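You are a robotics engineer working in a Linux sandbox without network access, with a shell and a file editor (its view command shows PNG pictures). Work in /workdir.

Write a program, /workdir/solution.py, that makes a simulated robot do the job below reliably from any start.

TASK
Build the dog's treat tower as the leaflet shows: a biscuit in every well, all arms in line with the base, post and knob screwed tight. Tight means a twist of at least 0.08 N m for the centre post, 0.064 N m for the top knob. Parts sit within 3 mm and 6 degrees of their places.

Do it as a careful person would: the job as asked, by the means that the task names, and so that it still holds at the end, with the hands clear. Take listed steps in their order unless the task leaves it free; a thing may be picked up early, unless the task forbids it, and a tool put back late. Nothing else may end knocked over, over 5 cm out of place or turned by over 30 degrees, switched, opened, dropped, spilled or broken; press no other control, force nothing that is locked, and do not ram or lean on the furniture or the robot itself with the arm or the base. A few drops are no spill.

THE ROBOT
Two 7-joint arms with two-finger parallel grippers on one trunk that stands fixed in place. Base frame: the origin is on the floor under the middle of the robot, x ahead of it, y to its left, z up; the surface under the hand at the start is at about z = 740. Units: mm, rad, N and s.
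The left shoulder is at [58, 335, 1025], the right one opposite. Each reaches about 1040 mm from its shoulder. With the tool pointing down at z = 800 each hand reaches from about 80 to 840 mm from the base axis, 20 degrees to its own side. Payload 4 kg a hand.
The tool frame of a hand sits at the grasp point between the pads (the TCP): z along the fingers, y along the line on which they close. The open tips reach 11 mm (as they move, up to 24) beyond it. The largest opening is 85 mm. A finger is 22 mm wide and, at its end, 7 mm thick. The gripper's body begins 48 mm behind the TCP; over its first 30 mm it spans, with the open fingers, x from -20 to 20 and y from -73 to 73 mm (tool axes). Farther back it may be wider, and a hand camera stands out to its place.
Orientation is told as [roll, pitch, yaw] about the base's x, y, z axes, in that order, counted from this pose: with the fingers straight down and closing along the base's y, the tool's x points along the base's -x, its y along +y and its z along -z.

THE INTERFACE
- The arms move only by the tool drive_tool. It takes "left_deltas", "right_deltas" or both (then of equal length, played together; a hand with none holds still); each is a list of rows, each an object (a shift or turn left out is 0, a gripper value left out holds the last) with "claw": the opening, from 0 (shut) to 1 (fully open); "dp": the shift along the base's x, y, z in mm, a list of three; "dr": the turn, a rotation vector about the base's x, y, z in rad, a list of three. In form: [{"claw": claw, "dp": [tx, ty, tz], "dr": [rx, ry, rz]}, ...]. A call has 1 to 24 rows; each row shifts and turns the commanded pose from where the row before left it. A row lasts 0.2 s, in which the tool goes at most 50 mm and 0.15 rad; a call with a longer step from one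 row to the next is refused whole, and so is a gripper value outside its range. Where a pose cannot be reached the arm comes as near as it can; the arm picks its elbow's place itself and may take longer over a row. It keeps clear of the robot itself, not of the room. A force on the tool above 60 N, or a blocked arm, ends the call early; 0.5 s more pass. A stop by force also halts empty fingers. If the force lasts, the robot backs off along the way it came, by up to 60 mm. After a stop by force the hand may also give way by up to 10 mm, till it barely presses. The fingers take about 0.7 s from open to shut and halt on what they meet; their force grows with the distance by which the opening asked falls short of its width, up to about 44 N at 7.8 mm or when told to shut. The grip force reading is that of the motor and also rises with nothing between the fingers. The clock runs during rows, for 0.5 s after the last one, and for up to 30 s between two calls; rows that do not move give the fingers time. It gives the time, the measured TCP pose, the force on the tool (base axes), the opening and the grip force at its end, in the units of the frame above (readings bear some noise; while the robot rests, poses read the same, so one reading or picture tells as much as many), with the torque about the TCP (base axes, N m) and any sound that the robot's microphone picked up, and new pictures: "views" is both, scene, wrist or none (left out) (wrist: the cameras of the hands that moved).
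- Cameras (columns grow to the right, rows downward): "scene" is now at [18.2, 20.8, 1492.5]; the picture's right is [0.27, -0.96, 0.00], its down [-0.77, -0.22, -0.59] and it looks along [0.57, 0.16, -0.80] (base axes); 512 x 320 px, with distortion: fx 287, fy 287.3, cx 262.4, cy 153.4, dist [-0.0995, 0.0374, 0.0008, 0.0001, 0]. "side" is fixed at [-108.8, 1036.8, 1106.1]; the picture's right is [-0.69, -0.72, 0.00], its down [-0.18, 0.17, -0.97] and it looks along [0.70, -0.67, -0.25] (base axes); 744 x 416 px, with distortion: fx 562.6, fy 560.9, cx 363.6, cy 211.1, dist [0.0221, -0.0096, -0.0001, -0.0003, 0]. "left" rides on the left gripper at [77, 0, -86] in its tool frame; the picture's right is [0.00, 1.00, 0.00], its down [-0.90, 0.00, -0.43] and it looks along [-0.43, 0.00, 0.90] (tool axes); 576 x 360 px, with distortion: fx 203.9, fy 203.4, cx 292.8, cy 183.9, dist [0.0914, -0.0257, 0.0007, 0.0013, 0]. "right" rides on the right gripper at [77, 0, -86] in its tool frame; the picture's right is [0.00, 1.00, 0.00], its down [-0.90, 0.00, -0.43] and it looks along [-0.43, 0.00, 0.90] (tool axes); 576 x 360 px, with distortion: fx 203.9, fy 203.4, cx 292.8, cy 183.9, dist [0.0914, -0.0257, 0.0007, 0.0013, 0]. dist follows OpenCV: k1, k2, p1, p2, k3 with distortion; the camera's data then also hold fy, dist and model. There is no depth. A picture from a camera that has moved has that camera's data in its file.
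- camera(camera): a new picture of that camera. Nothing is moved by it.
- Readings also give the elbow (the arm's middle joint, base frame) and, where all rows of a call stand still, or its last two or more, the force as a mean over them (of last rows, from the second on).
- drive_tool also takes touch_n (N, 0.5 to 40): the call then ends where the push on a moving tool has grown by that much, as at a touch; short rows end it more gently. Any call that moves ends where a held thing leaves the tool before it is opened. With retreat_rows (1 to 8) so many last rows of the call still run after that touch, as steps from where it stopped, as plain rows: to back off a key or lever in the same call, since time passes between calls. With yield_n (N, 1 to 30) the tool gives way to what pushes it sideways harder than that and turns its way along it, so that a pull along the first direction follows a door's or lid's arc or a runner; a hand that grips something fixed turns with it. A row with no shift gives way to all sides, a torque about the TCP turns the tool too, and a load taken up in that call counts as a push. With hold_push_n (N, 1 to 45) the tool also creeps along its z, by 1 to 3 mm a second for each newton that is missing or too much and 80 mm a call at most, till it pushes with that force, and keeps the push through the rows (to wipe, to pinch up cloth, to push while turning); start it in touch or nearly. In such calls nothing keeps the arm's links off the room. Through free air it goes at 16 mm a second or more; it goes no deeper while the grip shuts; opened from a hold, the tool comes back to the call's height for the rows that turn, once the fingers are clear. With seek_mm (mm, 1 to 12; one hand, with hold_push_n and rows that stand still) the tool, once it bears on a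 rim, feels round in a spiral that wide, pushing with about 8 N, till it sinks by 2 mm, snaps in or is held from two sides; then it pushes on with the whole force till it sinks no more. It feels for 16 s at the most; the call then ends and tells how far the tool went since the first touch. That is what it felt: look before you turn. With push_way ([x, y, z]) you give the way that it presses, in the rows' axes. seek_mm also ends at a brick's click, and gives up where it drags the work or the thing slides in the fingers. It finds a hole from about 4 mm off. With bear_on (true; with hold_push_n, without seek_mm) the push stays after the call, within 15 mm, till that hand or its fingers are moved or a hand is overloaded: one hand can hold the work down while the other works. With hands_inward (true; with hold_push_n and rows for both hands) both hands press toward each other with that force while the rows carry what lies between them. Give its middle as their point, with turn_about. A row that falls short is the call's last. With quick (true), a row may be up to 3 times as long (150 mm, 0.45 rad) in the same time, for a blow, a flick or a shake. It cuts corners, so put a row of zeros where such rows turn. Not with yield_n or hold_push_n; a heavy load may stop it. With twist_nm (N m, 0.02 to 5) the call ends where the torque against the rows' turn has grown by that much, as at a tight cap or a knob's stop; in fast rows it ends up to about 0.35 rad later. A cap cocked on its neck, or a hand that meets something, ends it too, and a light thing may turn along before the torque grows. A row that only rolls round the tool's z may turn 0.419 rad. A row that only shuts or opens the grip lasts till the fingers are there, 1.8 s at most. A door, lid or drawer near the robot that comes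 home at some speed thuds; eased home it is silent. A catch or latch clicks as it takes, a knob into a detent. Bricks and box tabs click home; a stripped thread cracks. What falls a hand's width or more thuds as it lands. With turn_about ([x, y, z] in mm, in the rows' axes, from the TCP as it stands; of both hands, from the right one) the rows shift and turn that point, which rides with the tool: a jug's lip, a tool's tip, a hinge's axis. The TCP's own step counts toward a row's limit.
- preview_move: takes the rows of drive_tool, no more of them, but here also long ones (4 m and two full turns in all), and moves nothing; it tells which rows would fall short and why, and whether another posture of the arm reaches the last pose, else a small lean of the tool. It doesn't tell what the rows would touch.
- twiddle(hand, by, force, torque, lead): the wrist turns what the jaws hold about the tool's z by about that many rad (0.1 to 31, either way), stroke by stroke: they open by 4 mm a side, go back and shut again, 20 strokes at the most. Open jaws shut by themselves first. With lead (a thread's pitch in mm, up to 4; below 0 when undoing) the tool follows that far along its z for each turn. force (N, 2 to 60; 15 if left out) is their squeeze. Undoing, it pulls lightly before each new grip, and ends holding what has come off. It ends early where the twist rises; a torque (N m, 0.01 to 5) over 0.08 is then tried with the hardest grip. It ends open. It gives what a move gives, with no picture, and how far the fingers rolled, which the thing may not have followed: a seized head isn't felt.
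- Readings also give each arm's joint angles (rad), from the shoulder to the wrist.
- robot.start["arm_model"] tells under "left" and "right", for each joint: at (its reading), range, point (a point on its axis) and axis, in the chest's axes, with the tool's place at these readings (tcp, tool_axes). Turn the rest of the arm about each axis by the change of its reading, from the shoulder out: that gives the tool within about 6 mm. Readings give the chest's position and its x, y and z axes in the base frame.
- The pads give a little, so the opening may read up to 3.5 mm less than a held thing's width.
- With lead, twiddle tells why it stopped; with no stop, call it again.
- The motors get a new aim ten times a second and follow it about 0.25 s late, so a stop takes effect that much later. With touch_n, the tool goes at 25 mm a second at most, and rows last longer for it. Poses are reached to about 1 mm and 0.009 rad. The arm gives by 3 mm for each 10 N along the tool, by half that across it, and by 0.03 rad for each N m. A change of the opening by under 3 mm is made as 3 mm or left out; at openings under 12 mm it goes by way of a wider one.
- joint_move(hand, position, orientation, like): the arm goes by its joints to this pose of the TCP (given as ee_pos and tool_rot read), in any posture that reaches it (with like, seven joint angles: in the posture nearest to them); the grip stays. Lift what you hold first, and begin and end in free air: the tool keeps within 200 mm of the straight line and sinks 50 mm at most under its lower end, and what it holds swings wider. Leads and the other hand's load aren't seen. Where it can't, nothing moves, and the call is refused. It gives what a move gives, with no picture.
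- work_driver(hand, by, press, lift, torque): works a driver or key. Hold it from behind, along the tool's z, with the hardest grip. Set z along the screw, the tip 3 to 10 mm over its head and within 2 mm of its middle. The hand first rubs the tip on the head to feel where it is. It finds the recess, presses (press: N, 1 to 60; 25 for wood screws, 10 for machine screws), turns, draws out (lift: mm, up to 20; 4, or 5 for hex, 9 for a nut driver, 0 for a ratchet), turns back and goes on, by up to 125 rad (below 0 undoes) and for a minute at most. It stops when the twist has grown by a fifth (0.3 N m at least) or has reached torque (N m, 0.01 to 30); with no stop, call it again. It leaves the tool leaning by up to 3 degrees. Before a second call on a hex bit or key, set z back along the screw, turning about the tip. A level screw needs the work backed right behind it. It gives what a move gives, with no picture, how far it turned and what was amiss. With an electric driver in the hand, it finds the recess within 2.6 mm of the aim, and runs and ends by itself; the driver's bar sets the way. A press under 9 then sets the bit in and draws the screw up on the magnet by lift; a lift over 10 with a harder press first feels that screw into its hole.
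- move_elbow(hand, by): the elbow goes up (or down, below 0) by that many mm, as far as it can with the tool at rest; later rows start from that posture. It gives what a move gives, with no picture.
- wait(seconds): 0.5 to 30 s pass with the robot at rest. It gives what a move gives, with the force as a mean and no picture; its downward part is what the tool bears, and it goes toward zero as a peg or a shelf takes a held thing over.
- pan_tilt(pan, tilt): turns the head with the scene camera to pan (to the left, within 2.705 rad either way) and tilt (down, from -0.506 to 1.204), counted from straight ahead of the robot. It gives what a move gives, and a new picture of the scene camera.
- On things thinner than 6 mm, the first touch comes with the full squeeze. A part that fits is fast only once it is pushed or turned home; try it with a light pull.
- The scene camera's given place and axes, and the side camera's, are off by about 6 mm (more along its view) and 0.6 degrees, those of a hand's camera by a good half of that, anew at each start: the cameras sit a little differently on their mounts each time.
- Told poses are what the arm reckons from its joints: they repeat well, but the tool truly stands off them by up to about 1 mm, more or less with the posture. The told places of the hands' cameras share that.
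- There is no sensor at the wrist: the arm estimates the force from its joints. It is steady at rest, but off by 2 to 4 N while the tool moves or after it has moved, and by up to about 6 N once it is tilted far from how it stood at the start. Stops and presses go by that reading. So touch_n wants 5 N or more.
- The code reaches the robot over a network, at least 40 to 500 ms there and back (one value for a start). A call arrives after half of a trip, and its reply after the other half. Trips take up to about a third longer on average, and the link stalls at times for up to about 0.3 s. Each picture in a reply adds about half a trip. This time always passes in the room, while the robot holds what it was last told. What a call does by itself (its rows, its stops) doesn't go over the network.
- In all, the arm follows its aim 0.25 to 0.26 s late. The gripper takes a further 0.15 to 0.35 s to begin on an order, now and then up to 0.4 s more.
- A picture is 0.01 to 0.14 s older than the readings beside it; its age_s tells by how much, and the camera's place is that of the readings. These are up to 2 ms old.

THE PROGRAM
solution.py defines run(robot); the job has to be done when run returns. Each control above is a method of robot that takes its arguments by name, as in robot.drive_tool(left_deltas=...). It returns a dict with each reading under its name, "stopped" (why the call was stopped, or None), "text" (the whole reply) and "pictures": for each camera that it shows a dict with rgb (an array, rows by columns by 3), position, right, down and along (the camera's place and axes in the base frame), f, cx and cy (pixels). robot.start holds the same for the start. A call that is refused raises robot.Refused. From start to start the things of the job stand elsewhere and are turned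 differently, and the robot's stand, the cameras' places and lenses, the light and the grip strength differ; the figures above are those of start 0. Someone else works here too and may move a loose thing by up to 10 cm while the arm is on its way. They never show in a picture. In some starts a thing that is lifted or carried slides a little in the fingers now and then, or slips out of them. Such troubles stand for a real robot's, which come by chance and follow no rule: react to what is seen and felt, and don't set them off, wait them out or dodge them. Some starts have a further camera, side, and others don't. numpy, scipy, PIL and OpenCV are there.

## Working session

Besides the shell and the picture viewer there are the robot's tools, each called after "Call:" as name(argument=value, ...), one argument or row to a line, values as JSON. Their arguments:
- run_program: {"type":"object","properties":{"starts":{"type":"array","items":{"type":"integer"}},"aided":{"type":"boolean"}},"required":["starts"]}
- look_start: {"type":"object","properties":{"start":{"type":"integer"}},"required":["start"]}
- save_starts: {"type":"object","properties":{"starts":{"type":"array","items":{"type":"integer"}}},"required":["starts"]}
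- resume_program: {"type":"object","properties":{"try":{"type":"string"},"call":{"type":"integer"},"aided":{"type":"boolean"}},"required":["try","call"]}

Start 0 reads:
clock: 0.0
left_ee_pos: [528.8, 233.0, 1006.8]
left_tool_rot: [0.0, -0.002, 0.0]
left_wrist_force: [0.0, 0.0, 0.0]
left_wrist_torque: [0.0, 0.0, 0.0]
left_grip_width: 85.1
left_grip_force: 0.0
left_joint angles: [-0.44, 0.747, -1.258, 1.401, 0.707, 1.487, 2.356]
left_elbow: [310.0, 459.1, 1338.0]
right_ee_pos: [441.3, -128.5, 1042.5]
right_tool_rot: [0.0, 0.0, 0.002]
right_wrist_force: [0.0, 0.0, 0.0]
right_wrist_torque: [0.0, 0.0, 0.0]
right_grip_width: 85.1
right_grip_force: 0.1
right_joint angles: [0.014, 0.38, -0.684, 1.489, 0.243, 1.358, 2.429]
right_elbow: [213.2, -335.0, 1417.1]
chest position: [0.3, -0.0, 1024.9]
chest axes: [[1.0, 0.0, 0.0], [0.0, 1.0, 0.0], [0.0, 0.0, 1.0]]
head pan, tilt: [0.274, 0.935]
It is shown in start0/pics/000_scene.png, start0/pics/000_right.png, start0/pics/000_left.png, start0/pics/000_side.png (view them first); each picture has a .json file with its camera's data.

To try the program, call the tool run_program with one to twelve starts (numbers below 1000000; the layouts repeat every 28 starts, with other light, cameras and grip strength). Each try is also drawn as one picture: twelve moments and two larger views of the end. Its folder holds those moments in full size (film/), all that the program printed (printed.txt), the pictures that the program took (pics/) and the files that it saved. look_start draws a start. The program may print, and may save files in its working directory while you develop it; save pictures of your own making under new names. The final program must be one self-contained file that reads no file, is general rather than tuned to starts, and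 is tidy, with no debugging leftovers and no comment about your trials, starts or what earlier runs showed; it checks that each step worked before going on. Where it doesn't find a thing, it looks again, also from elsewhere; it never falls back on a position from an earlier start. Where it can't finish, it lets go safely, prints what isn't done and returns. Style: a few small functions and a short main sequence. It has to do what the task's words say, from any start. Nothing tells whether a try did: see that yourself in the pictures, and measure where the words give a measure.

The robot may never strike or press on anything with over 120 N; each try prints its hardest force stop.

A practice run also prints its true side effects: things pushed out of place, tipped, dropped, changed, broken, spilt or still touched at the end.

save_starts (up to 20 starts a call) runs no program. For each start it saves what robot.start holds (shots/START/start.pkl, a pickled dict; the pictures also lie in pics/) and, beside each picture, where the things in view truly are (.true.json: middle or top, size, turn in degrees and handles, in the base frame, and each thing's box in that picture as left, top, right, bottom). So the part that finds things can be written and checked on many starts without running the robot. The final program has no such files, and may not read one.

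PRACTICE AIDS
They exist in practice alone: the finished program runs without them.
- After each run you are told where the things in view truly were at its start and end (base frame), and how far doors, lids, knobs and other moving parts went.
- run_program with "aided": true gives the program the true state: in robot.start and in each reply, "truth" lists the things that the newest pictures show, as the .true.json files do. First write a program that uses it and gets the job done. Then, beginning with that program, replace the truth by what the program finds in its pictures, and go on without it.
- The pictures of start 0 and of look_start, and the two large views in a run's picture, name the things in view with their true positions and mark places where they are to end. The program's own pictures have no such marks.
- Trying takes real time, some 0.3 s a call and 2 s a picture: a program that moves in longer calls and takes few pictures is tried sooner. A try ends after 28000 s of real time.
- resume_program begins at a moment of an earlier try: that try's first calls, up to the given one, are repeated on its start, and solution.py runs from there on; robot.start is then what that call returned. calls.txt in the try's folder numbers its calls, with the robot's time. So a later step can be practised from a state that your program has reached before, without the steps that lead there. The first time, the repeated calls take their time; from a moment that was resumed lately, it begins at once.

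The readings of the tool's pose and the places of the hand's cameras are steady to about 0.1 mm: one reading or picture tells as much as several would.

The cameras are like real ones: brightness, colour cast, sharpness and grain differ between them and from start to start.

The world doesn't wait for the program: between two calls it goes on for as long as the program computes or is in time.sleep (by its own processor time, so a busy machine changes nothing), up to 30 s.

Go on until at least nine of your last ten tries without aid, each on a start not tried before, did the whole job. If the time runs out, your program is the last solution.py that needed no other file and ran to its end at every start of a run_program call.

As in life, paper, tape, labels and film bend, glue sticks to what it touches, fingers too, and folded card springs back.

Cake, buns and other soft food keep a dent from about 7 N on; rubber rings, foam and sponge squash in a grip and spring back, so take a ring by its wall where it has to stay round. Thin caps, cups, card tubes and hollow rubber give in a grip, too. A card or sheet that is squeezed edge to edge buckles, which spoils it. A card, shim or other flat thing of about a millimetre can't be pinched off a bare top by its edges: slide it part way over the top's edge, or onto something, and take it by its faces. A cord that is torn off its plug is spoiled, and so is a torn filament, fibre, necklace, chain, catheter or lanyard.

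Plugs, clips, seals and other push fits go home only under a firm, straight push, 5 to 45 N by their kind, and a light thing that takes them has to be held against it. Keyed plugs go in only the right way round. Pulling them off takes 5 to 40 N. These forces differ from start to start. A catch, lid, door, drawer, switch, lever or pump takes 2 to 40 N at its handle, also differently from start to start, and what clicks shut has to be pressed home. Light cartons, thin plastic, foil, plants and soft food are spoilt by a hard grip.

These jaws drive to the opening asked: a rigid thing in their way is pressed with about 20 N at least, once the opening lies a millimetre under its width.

```bash
cd /workdir; ls -laR . | head -50; cat start0/pics/*.json; nproc; free -g; python3 -c "import cv2, scipy, numpy; print(cv2.__version__, scipy.__version__, numpy.__version__)"
```

```text
.:
total 16
drwxr-xr-x  4 agent agent 4096 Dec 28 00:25 .
drwxr-xr-x 22 root  root  4096 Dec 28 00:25 ..
drwxr-xr-x  2 agent agent 4096 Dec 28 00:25 pics
drwxr-xr-x  3 agent agent 4096 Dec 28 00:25 start0

./pics:
total 8
drwxr-xr-x 2 agent agent 4096 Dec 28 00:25 .
drwxr-xr-x 4 agent agent 4096 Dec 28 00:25 ..

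./start0:
total 12
drwxr-xr-x 3 agent agent 4096 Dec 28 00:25 .
drwxr-xr-x 4 agent agent 4096 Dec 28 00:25 ..
drwxr-xr-x 2 agent agent 4096 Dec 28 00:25 pics

./start0/pics:
total 1368
drwxr-xr-x 2 agent agent   4096 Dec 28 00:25 .
drwxr-xr-x 3 agent agent   4096 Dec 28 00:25 ..
-rw-r--r-- 1 agent agent    270 Jan  1  1970 000_left.json
-rw-r--r-- 1 agent agent 304611 Jan  1  1970 000_left.png
-rw-r--r-- 1 agent agent    271 Jan  1  1970 000_right.json
-rw-r--r-- 1 agent agent 305364 Jan  1  1970 000_right.png
-rw-r--r-- 1 agent agent    271 Jan  1  1970 000_scene.json
-rw-r--r-- 1 agent agent 288171 Jan  1  1970 000_scene.png
-rw-r--r-- 1 agent agent    275 Jan  1  1970 000_side.json
-rw-r--r-- 1 agent agent 468727 Jan  1  1970 000_side.png
{"position": [452.0, 233.9, 1092.4], "right": [-0.0001, 1.0, 0.0004], "down": [0.9018, -0.0001, 0.432], "along": [0.432, 0.0004, -0.9018], "f": 203.9, "cx": 292.8, "cy": 183.9, "fy": 203.4, "dist": [0.0914, -0.0257, 0.0007, 0.0013, 0], "model": "radial", "age_s": 0.102}{"position": [365.3, -129.2, 1128.3], "right": [-0.0019, 1.0, 0.0009], "down": [0.9025, 0.0014, 0.4307], "along": [0.4307, 0.0016, -0.9025], "f": 203.9, "cx": 292.8, "cy": 183.9, "fy": 203.4, "dist": [0.0914, -0.0257, 0.0007, 0.0013, 0], "model": "radial", "age_s": 0.08}{"position": [18.2, 20.8, 1492.5], "right": [0.2701, -0.9628, 0.0], "down": [-0.7746, -0.2173, -0.594], "along": [0.5719, 0.1604, -0.8045], "f": 287.0, "cx": 262.4, "cy": 153.4, "fy": 287.3, "dist": [-0.0995, 0.0374, 0.0008, 0.0001, 0], "model": "radial", "age_s": 0.087}{"position": [-108.8, 1036.8, 1106.1], "right": [-0.695, -0.719, 0.0], "down": [-0.1811, 0.175, -0.9678], "along": [0.6958, -0.6726, -0.2519], "f": 562.6, "cx": 363.6, "cy": 211.1, "fy": 560.9, "dist": [0.0221, -0.0096, -0.0001, -0.0003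, 0], "model": "radial", "age_s": 0.11}2
               total        used        free      shared  buff/cache   available
Mem:               3           0           3           0           0           3
Swap:              0           0           0
4.12.0 1.16.1 2.3.5
```

View /workdir/start0/pics/000_scene.png

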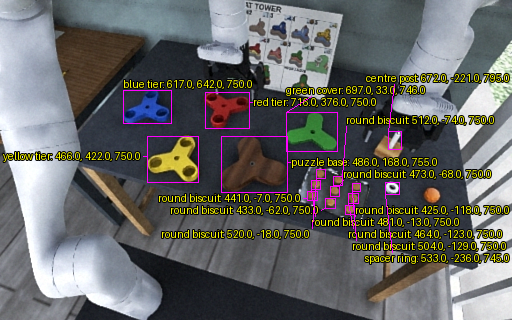

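View /workdir/start0/pics/000_right.png

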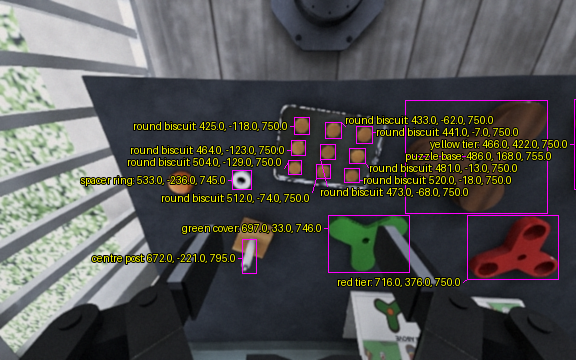

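View /workdir/start0/pics/000_left.png

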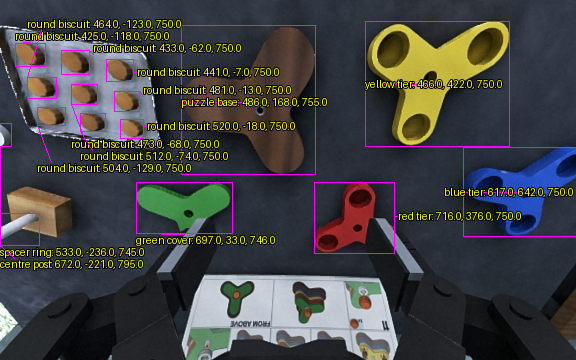

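View /workdir/start0/pics/000_side.png

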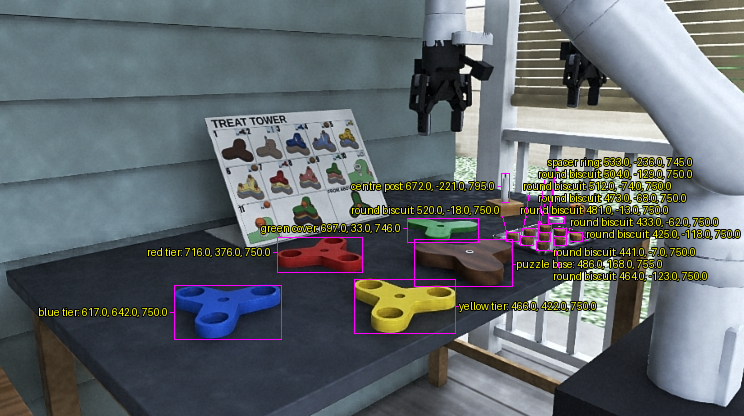

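Call:
save_starts(
  starts=[0,1,2,3,4,5,6,7,8,9,10,11,12,13],
)

```text
shots/0: start.pkl, pics/000_scene.true.json, pics/000_right.true.json, pics/000_left.true.json, pics/000_side.true.json
shots/1: start.pkl, pics/000_scene.true.json, pics/000_right.true.json, pics/000_left.true.json, pics/000_side.true.json
shots/2: start.pkl, pics/000_scene.true.json, pics/000_right.true.json, pics/000_left.true.json, pics/000_side.true.json
shots/3: start.pkl, pics/000_scene.true.json, pics/000_right.true.json, pics/000_left.true.json, pics/000_side.true.json
shots/4: start.pkl, pics/000_scene.true.json, pics/000_right.true.json, pics/000_left.true.json, pics/000_side.true.json
shots/5: start.pkl, pics/000_scene.true.json, pics/000_right.true.json, pics/000_left.true.json, pics/000_side.true.json
shots/6: start.pkl, pics/000_scene.true.json, pics/000_right.true.json, pics/000_left.true.json, pics/000_side.true.json
shots/7: start.pkl, pics/000_scene.true.json, pics/000_right.true.json, pics/000_left.true.json, pics/000_side.true.json
shots/8: start.pkl, pics/000_scene.true.json, pics/000_right.true.json, pics/000_left.true.json, pics/000_side.true.json
shots/9: start.pkl, pics/000_scene.true.json, pics/000_right.true.json, pics/000_left.true.json, pics/000_side.true.json
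shots/10: start.pkl, pics/000_scene.true.json, pics/000_right.true.json, pics/000_left.true.json, pics/000_side.true.json
shots/11: start.pkl, pics/000_scene.true.json, pics/000_right.true.json, pics/000_left.true.json, pics/000_side.true.json
shots/12: start.pkl, pics/000_scene.true.json, pics/000_right.true.json, pics/000_left.true.json, pics/000_side.true.json
shots/13: start.pkl, pics/000_scene.true.json, pics/000_right.true.json, pics/000_left.true.json, pics/000_side.true.json
```

Call:
save_starts(
  starts=[14,15,16,17,18,19,20,21,22,23,24,25,26,27],
)

```text
shots/14: start.pkl, pics/000_scene.true.json, pics/000_right.true.json, pics/000_left.true.json, pics/000_side.true.json
shots/15: start.pkl, pics/000_scene.true.json, pics/000_right.true.json, pics/000_left.true.json, pics/000_side.true.json
shots/16: start.pkl, pics/000_scene.true.json, pics/000_right.true.json, pics/000_left.true.json, pics/000_side.true.json
shots/17: start.pkl, pics/000_scene.true.json, pics/000_right.true.json, pics/000_left.true.json, pics/000_side.true.json
shots/18: start.pkl, pics/000_scene.true.json, pics/000_right.true.json, pics/000_left.true.json, pics/000_side.true.json
shots/19: start.pkl, pics/000_scene.true.json, pics/000_right.true.json, pics/000_left.true.json, pics/000_side.true.json
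shots/20: start.pkl, pics/000_scene.true.json, pics/000_right.true.json, pics/000_left.true.json, pics/000_side.true.json
shots/21: start.pkl, pics/000_scene.true.json, pics/000_right.true.json, pics/000_left.true.json, pics/000_side.true.json
shots/22: start.pkl, pics/000_scene.true.json, pics/000_right.true.json, pics/000_left.true.json, pics/000_side.true.json
shots/23: start.pkl, pics/000_scene.true.json, pics/000_right.true.json, pics/000_left.true.json, pics/000_side.true.json
shots/24: start.pkl, pics/000_scene.true.json, pics/000_right.true.json, pics/000_left.true.json, pics/000_side.true.json
shots/25: start.pkl, pics/000_scene.true.json, pics/000_right.true.json, pics/000_left.true.json, pics/000_side.true.json
shots/26: start.pkl, pics/000_scene.true.json, pics/000_right.true.json, pics/000_left.true.json, pics/000_side.true.json
shots/27: start.pkl, pics/000_scene.true.json, pics/000_right.true.json, pics/000_left.true.json, pics/000_side.true.json
```

```bash
cd /workdir; ls -R shots/0; cat shots/0/pics/000_scene.true.json; python3 -c "
import pickle
d=pickle.load(open('shots/0/start.pkl','rb'))
for k,v in d.items():
    if k=='pictures':
        for c,p in v.items(): print(c,{a:(b if a!='rgb' else b.shape) for a,b in p.items()})
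    else: print(k,repr(v))
"
```

```text
shots/0:
pics
start.pkl

shots/0/pics:
000_left.json
000_left.png
000_left.true.json
000_right.json
000_right.png
000_right.true.json
000_scene.json
000_scene.png
000_scene.true.json
000_side.json
000_side.png
000_side.true.json
{"time_s": 0.0, "things": [{"name": "puzzle base", "centre": [486.0, 168.0, 755.0], "size": [197.0, 180.0, 30.0], "yaw": 175.0, "tilt": 0, "foot_top_z": [740.0, 770.0], "box": [221, 136, 287, 192]}, {"name": "blue tier", "centre": [617.0, 642.0, 750.0], "size": [168.0, 153.0, 20.0], "yaw": 49.0, "tilt": 0, "foot_top_z": [740.0, 760.0], "box": [123, 90, 171, 123]}, {"name": "round biscuit", "centre": [441.0, -7.0, 750.0], "size": [26.0, 26.0, 13.0], "yaw": -98.0, "tilt": 0, "foot_top_z": [744.0, 757.0], "box": [307, 191, 317, 200]}, {"name": "round biscuit", "centre": [433.0, -62.0, 750.0], "size": [26.0, 26.0, 13.0], "yaw": -81.0, "tilt": 0, "foot_top_z": [744.0, 757.0], "box": [325, 198, 335, 208]}, {"name": "round biscuit", "centre": [425.0, -118.0, 750.0], "size": [26.0, 26.0, 13.0], "yaw": -64.0, "tilt": 0, "foot_top_z": [744.0, 757.0], "box": [345, 205, 354, 214]}, {"name": "yellow tier", "centre": [466.0, 422.0, 750.0], "size": [168.0, 153.0, 20.0], "yaw": -90.0, "tilt": 0, "foot_top_z": [740.0, 760.0], "box": [147, 136, 198, 182]}, {"name": "round biscuit", "centre": [481.0, -13.0, 750.0], "size": [26.0, 26.0, 13.0], "yaw": -58.0, "tilt": 0, "foot_top_z": [744.0, 757.0], "box": [311, 180, 320, 189]}, {"name": "round biscuit", "centre": [473.0, -68.0, 750.0], "size": [26.0, 26.0, 13.0], "yaw": -41.0, "tilt": 0, "foot_top_z": [744.0, 757.0], "box": [330, 186, 339, 196]}, {"name": "round biscuit", "centre": [464.0, -123.0, 750.0], "size": [26.0, 26.0, 13.0], "yaw": -24.0, "tilt": 0, "foot_top_z": [744.0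, 757.0], "box": [348, 193, 358, 203]}, {"name": "red tier", "centre": [716.0, 376.0, 750.0], "size": [168.0, 153.0, 20.0], "yaw": -26.0, "tilt": 0, "foot_top_z": [740.0, 760.0], "box": [205, 92, 249, 128]}, {"name": "round biscuit", "centre": [520.0, -18.0, 750.0], "size": [26.0, 26.0, 13.0], "yaw": -18.0, "tilt": 0, "foot_top_z": [744.0, 757.0], "box": [316, 169, 325, 178]}, {"name": "round biscuit", "centre": [512.0, -74.0, 750.0], "size": [26.0, 26.0, 13.0], "yaw": -1.0, "tilt": 0, "foot_top_z": [744.0, 757.0], "box": [333, 176, 342, 185]}, {"name": "round biscuit", "centre": [504.0, -129.0, 750.0], "size": [26.0, 26.0, 13.0], "yaw": 16.0, "tilt": 0, "foot_top_z": [744.0, 757.0], "box": [352, 183, 360, 191]}, {"name": "green cover", "centre": [697.0, 33.0, 746.0], "size": [168.0, 153.0, 12.0], "yaw": -88.0, "tilt": 0, "foot_top_z": [740.0, 752.0], "box": [286, 112, 337, 151]}, {"name": "spacer ring", "centre": [533.0, -236.0, 745.0], "size": [36.0, 36.0, 10.0], "yaw": -46.0, "tilt": 0, "foot_top_z": [740.0, 750.0], "box": [385, 182, 399, 194]}, {"name": "centre post", "centre": [672.0, -221.0, 795.0], "size": [16.0, 16.0, 102.0], "yaw": -112.0, "tilt": 0, "foot_top_z": [744.0, 846.0], "box": [388, 131, 401, 149]}]}stopped None
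text 'clock: 0.0\nleft_ee_pos: [528.8, 233.0, 1006.8]\nleft_tool_rot: [0.0, -0.002, 0.0]\nleft_wrist_force: [0.0, 0.0, 0.0]\nleft_wrist_torque: [0.0, 0.0, 0.0]\nleft_grip_width: 85.1\nleft_grip_force: 0.0\nleft_joint angles: [-0.44, 0.747, -1.258, 1.401, 0.707, 1.487, 2.356]\nleft_elbow: [310.0, 459.1, 1338.0]\nright_ee_pos: [441.3, -128.5, 1042.5]\nright_tool_rot: [0.0, 0.0, 0.002]\nright_wrist_force: [0.0, 0.0, 0.0]\nright_wrist_torque: [0.0, 0.0, 0.0]\nright_grip_width: 85.1\nright_grip_force: 0.1\nright_joint angles: [0.014, 0.38, -0.684, 1.489, 0.243, 1.358, 2.429]\nright_elbow: [213.2, -335.0, 1417.1]\nchest position: [0.3, -0.0, 1024.9]\nchest axes: [[1.0, 0.0, 0.0], [0.0, 1.0, 0.0], [0.0, 0.0, 1.0]]\nhead pan, tilt: [0.274, 0.935]'
clock 0.0
left_ee_pos [528.8, 233.0, 1006.8]
left_tool_rot [0.0, -0.002, 0.0]
left_wrist_force [0.0, 0.0, 0.0]
left_wrist_torque [0.0, 0.0, 0.0]
left_grip_width 85.1
left_grip_force 0.0
left_joint angles [-0.44, 0.747, -1.258, 1.401, 0.707, 1.487, 2.356]
left_elbow [310.0, 459.1, 1338.0]
right_ee_pos [441.3, -128.5, 1042.5]
right_tool_rot [0.0, 0.0, 0.002]
right_wrist_force [0.0, 0.0, 0.0]
right_wrist_torque [0.0, 0.0, 0.0]
right_grip_width 85.1
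right_grip_force 0.1
right_joint angles [0.014, 0.38, -0.684, 1.489, 0.243, 1.358, 2.429]
right_elbow [213.2, -335.0, 1417.1]
chest position [0.3, -0.0, 1024.9]
chest axes [[1.0, 0.0, 0.0], [0.0, 1.0, 0.0], [0.0, 0.0, 1.0]]
head pan, tilt [0.274, 0.935]
scene {'position': array([  18.2,   20.8, 1492.5]), 'right': array([ 0.2701, -0.9628,  0.    ]), 'down': array([-0.7746, -0.2173, -0.594 ]), 'along': array([ 0.5719,  0.1604, -0.8045]), 'f': 287.0, 'cx': 262.4, 'cy': 153.4, 'fy': 287.3, 'dist': array([-0.0995,  0.0374,  0.0008,  0.0001,  0.    ]), 'model': 'radial', 'age_s': 0.087, 'rgb': (320, 512, 3)}
right {'position': array([ 365.3, -129.2, 1128.3]), 'right': array([-1.9e-03,  1.0e+00,  9.0e-04]), 'down': array([0.9025, 0.0014, 0.4307]), 'along': array([ 0.4307,  0.0016, -0.9025]), 'f': 203.9, 'cx': 292.8, 'cy': 183.9, 'fy': 203.4, 'dist': array([ 0.0914, -0.0257,  0.0007,  0.0013,  0.    ]), 'model': 'radial', 'age_s': 0.08, 'rgb': (360, 576, 3)}
left {'position': array([ 452. ,  233.9, 1092.4]), 'right': array([-1.e-04,  1.e+00,  4.e-04]), 'down': array([ 9.018e-01, -1.000e-04,  4.320e-01]), 'along': array([ 4.320e-01,  4.000e-04, -9.018e-01]), 'f': 203.9, 'cx': 292.8, 'cy': 183.9, 'fy': 203.4, 'dist': array([ 0.0914, -0.0257,  0.0007,  0.0013,  0.    ]), 'model': 'radial', 'age_s': 0.102, 'rgb': (360, 576, 3)}
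side {'position': array([-108.8, 1036.8, 1106.1]), 'right': array([-0.695, -0.719,  0.   ]), 'down': array([-0.1811,  0.175 , -0.9678]), 'along': array([ 0.6958, -0.6726, -0.2519]), 'f': 562.6, 'cx': 363.6, 'cy': 211.1, 'fy': 560.9, 'dist': array([ 0.0221, -0.0096, -0.0001, -0.0003,  0.    ]), 'model': 'radial', 'age_s': 0.11, 'rgb': (416, 744, 3)}
arm_model {'left': {'at': [-0.44035, 0.74613, -1.25873, 1.40167, 0.70616, 1.48702, 2.3555], 'range': [[-3.05433, 3.05433], [-2.19911, 2.19911], [-3.05433, 3.05433], [0.03491, 2.53073], [-3.05433, 3.05433], [-2.04204, 2.04204], [-3.05433, 3.05433]], 'point': [[60.0, 330.0, -128.4], [57.7, 334.9, 0.0], [184.2, 401.5, 154.5], [310.2, 458.7, 313.1], [453.8, 308.1, 300.1], [528.3, 233.3, 291.5], [528.5, 233.0, 124.0]], 'axis': [[0.0, 0.0, -1.0], [-0.4263, 0.9046, 0.0], [0.6141, 0.2894, 0.7343], [0.5012, 0.5757, -0.6461], [0.7043, -0.7051, -0.0819], [0.7076, 0.7066, 0.0009], [0.002, -0.0007, -1.0]], 'slides': [False, False, False, False, False, False, False], 'tcp': [528.8, 232.9, -18.0], 'tool_axes': [[-1.0, 0.0, -0.002], [0.0, 1.0, -0.0007], [0.002, -0.0007, -1.0]]}, 'right': {'at': [0.01326, 0.38083, -0.68365, 1.48911, 0.24312, 1.35734, 2.43002], 'range': [[-3.05433, 3.05433], [-2.19911, 2.19911], [-3.05433, 3.05433], [0.03491, 2.53073], [-3.05433, 3.05433], [-2.04204, 2.04204], [-3.05433, 3.05433]], 'point': [[60.0, -330.0, -128.4], [60.1, -335.4, 0.0], [138.4, -340.7, 195.3], [212.8, -334.8, 392.1], [363.0, -196.6, 349.5], [441.2, -128.7, 327.1], [441.2, -128.6, 159.7]], 'axis': [[0.0, 0.0, 1.0], [-0.0133, 0.9999, 0.0], [-0.3717, -0.005, -0.9283], [-0.5966, 0.7674, 0.2348], [-0.7392, -0.6394, 0.2114], [-0.6543, 0.7562, -0.0005], [-0.0007, 0.0001, 1.0]], 'slides': [False, False, False, False, False, False, False], 'tcp': [441.3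, -128.6, 17.6], 'tool_axes': [[-1.0, -0.0017, -0.0007], [-0.0017, 1.0, -0.0001], [0.0007, -0.0001, -1.0]]}}
```

```bash
cd /workdir; cat > mont.py <<'E'
import cv2,sys,numpy as np
def mont(files,out,cols,scale=1,labels=None):
    ims=[cv2.imread(f) if isinstance(f,str) else f for f in files]
    ims=[cv2.resize(i,None,fx=scale,fy=scale,interpolation=cv2.INTER_CUBIC if scale>1 else cv2.INTER_AREA) for i in ims]
    h=max(i.shape[0] for i in ims);w=max(i.shape[1] for i in ims)
    rows=(len(ims)+cols-1)//cols
    M=np.zeros((rows*h,cols*w,3),np.uint8)
    for k,i in enumerate(ims):
        r,c=divmod(k,cols);M[r*h:r*h+i.shape[0],c*w:c*w+i.shape[1]]=i
        if labels: cv2.putText(M,str(labels[k]),(c*w+4,r*h+16),0,0.55,(0,255,255),2)
    cv2.imwrite(out,M)
if __name__=='__main__':
    mont(sys.argv[4:],sys.argv[1],int(sys.argv[2]),float(sys.argv[3]),[f.split('/')[-1] for f in sys.argv[4:]])
E
mkdir -p v; python3 -c "
from mont import *
mont([f'shots/{i}/pics/000_scene.png' for i in range(12)],'v/a.png',3,1,list(range(12)))
mont([f'shots/{i}/pics/000_scene.png' for i in range(12,28)],'v/b.png',4,1,list(range(12,28)))
i=cv2.imread('shots/0/pics/000_side.png')[100:260,190:410]
cv2.imwrite('v/c.png',cv2.resize(i,None,fx=5,fy=5,interpolation=cv2.INTER_CUBIC))
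"
```

```text
(no output)
```

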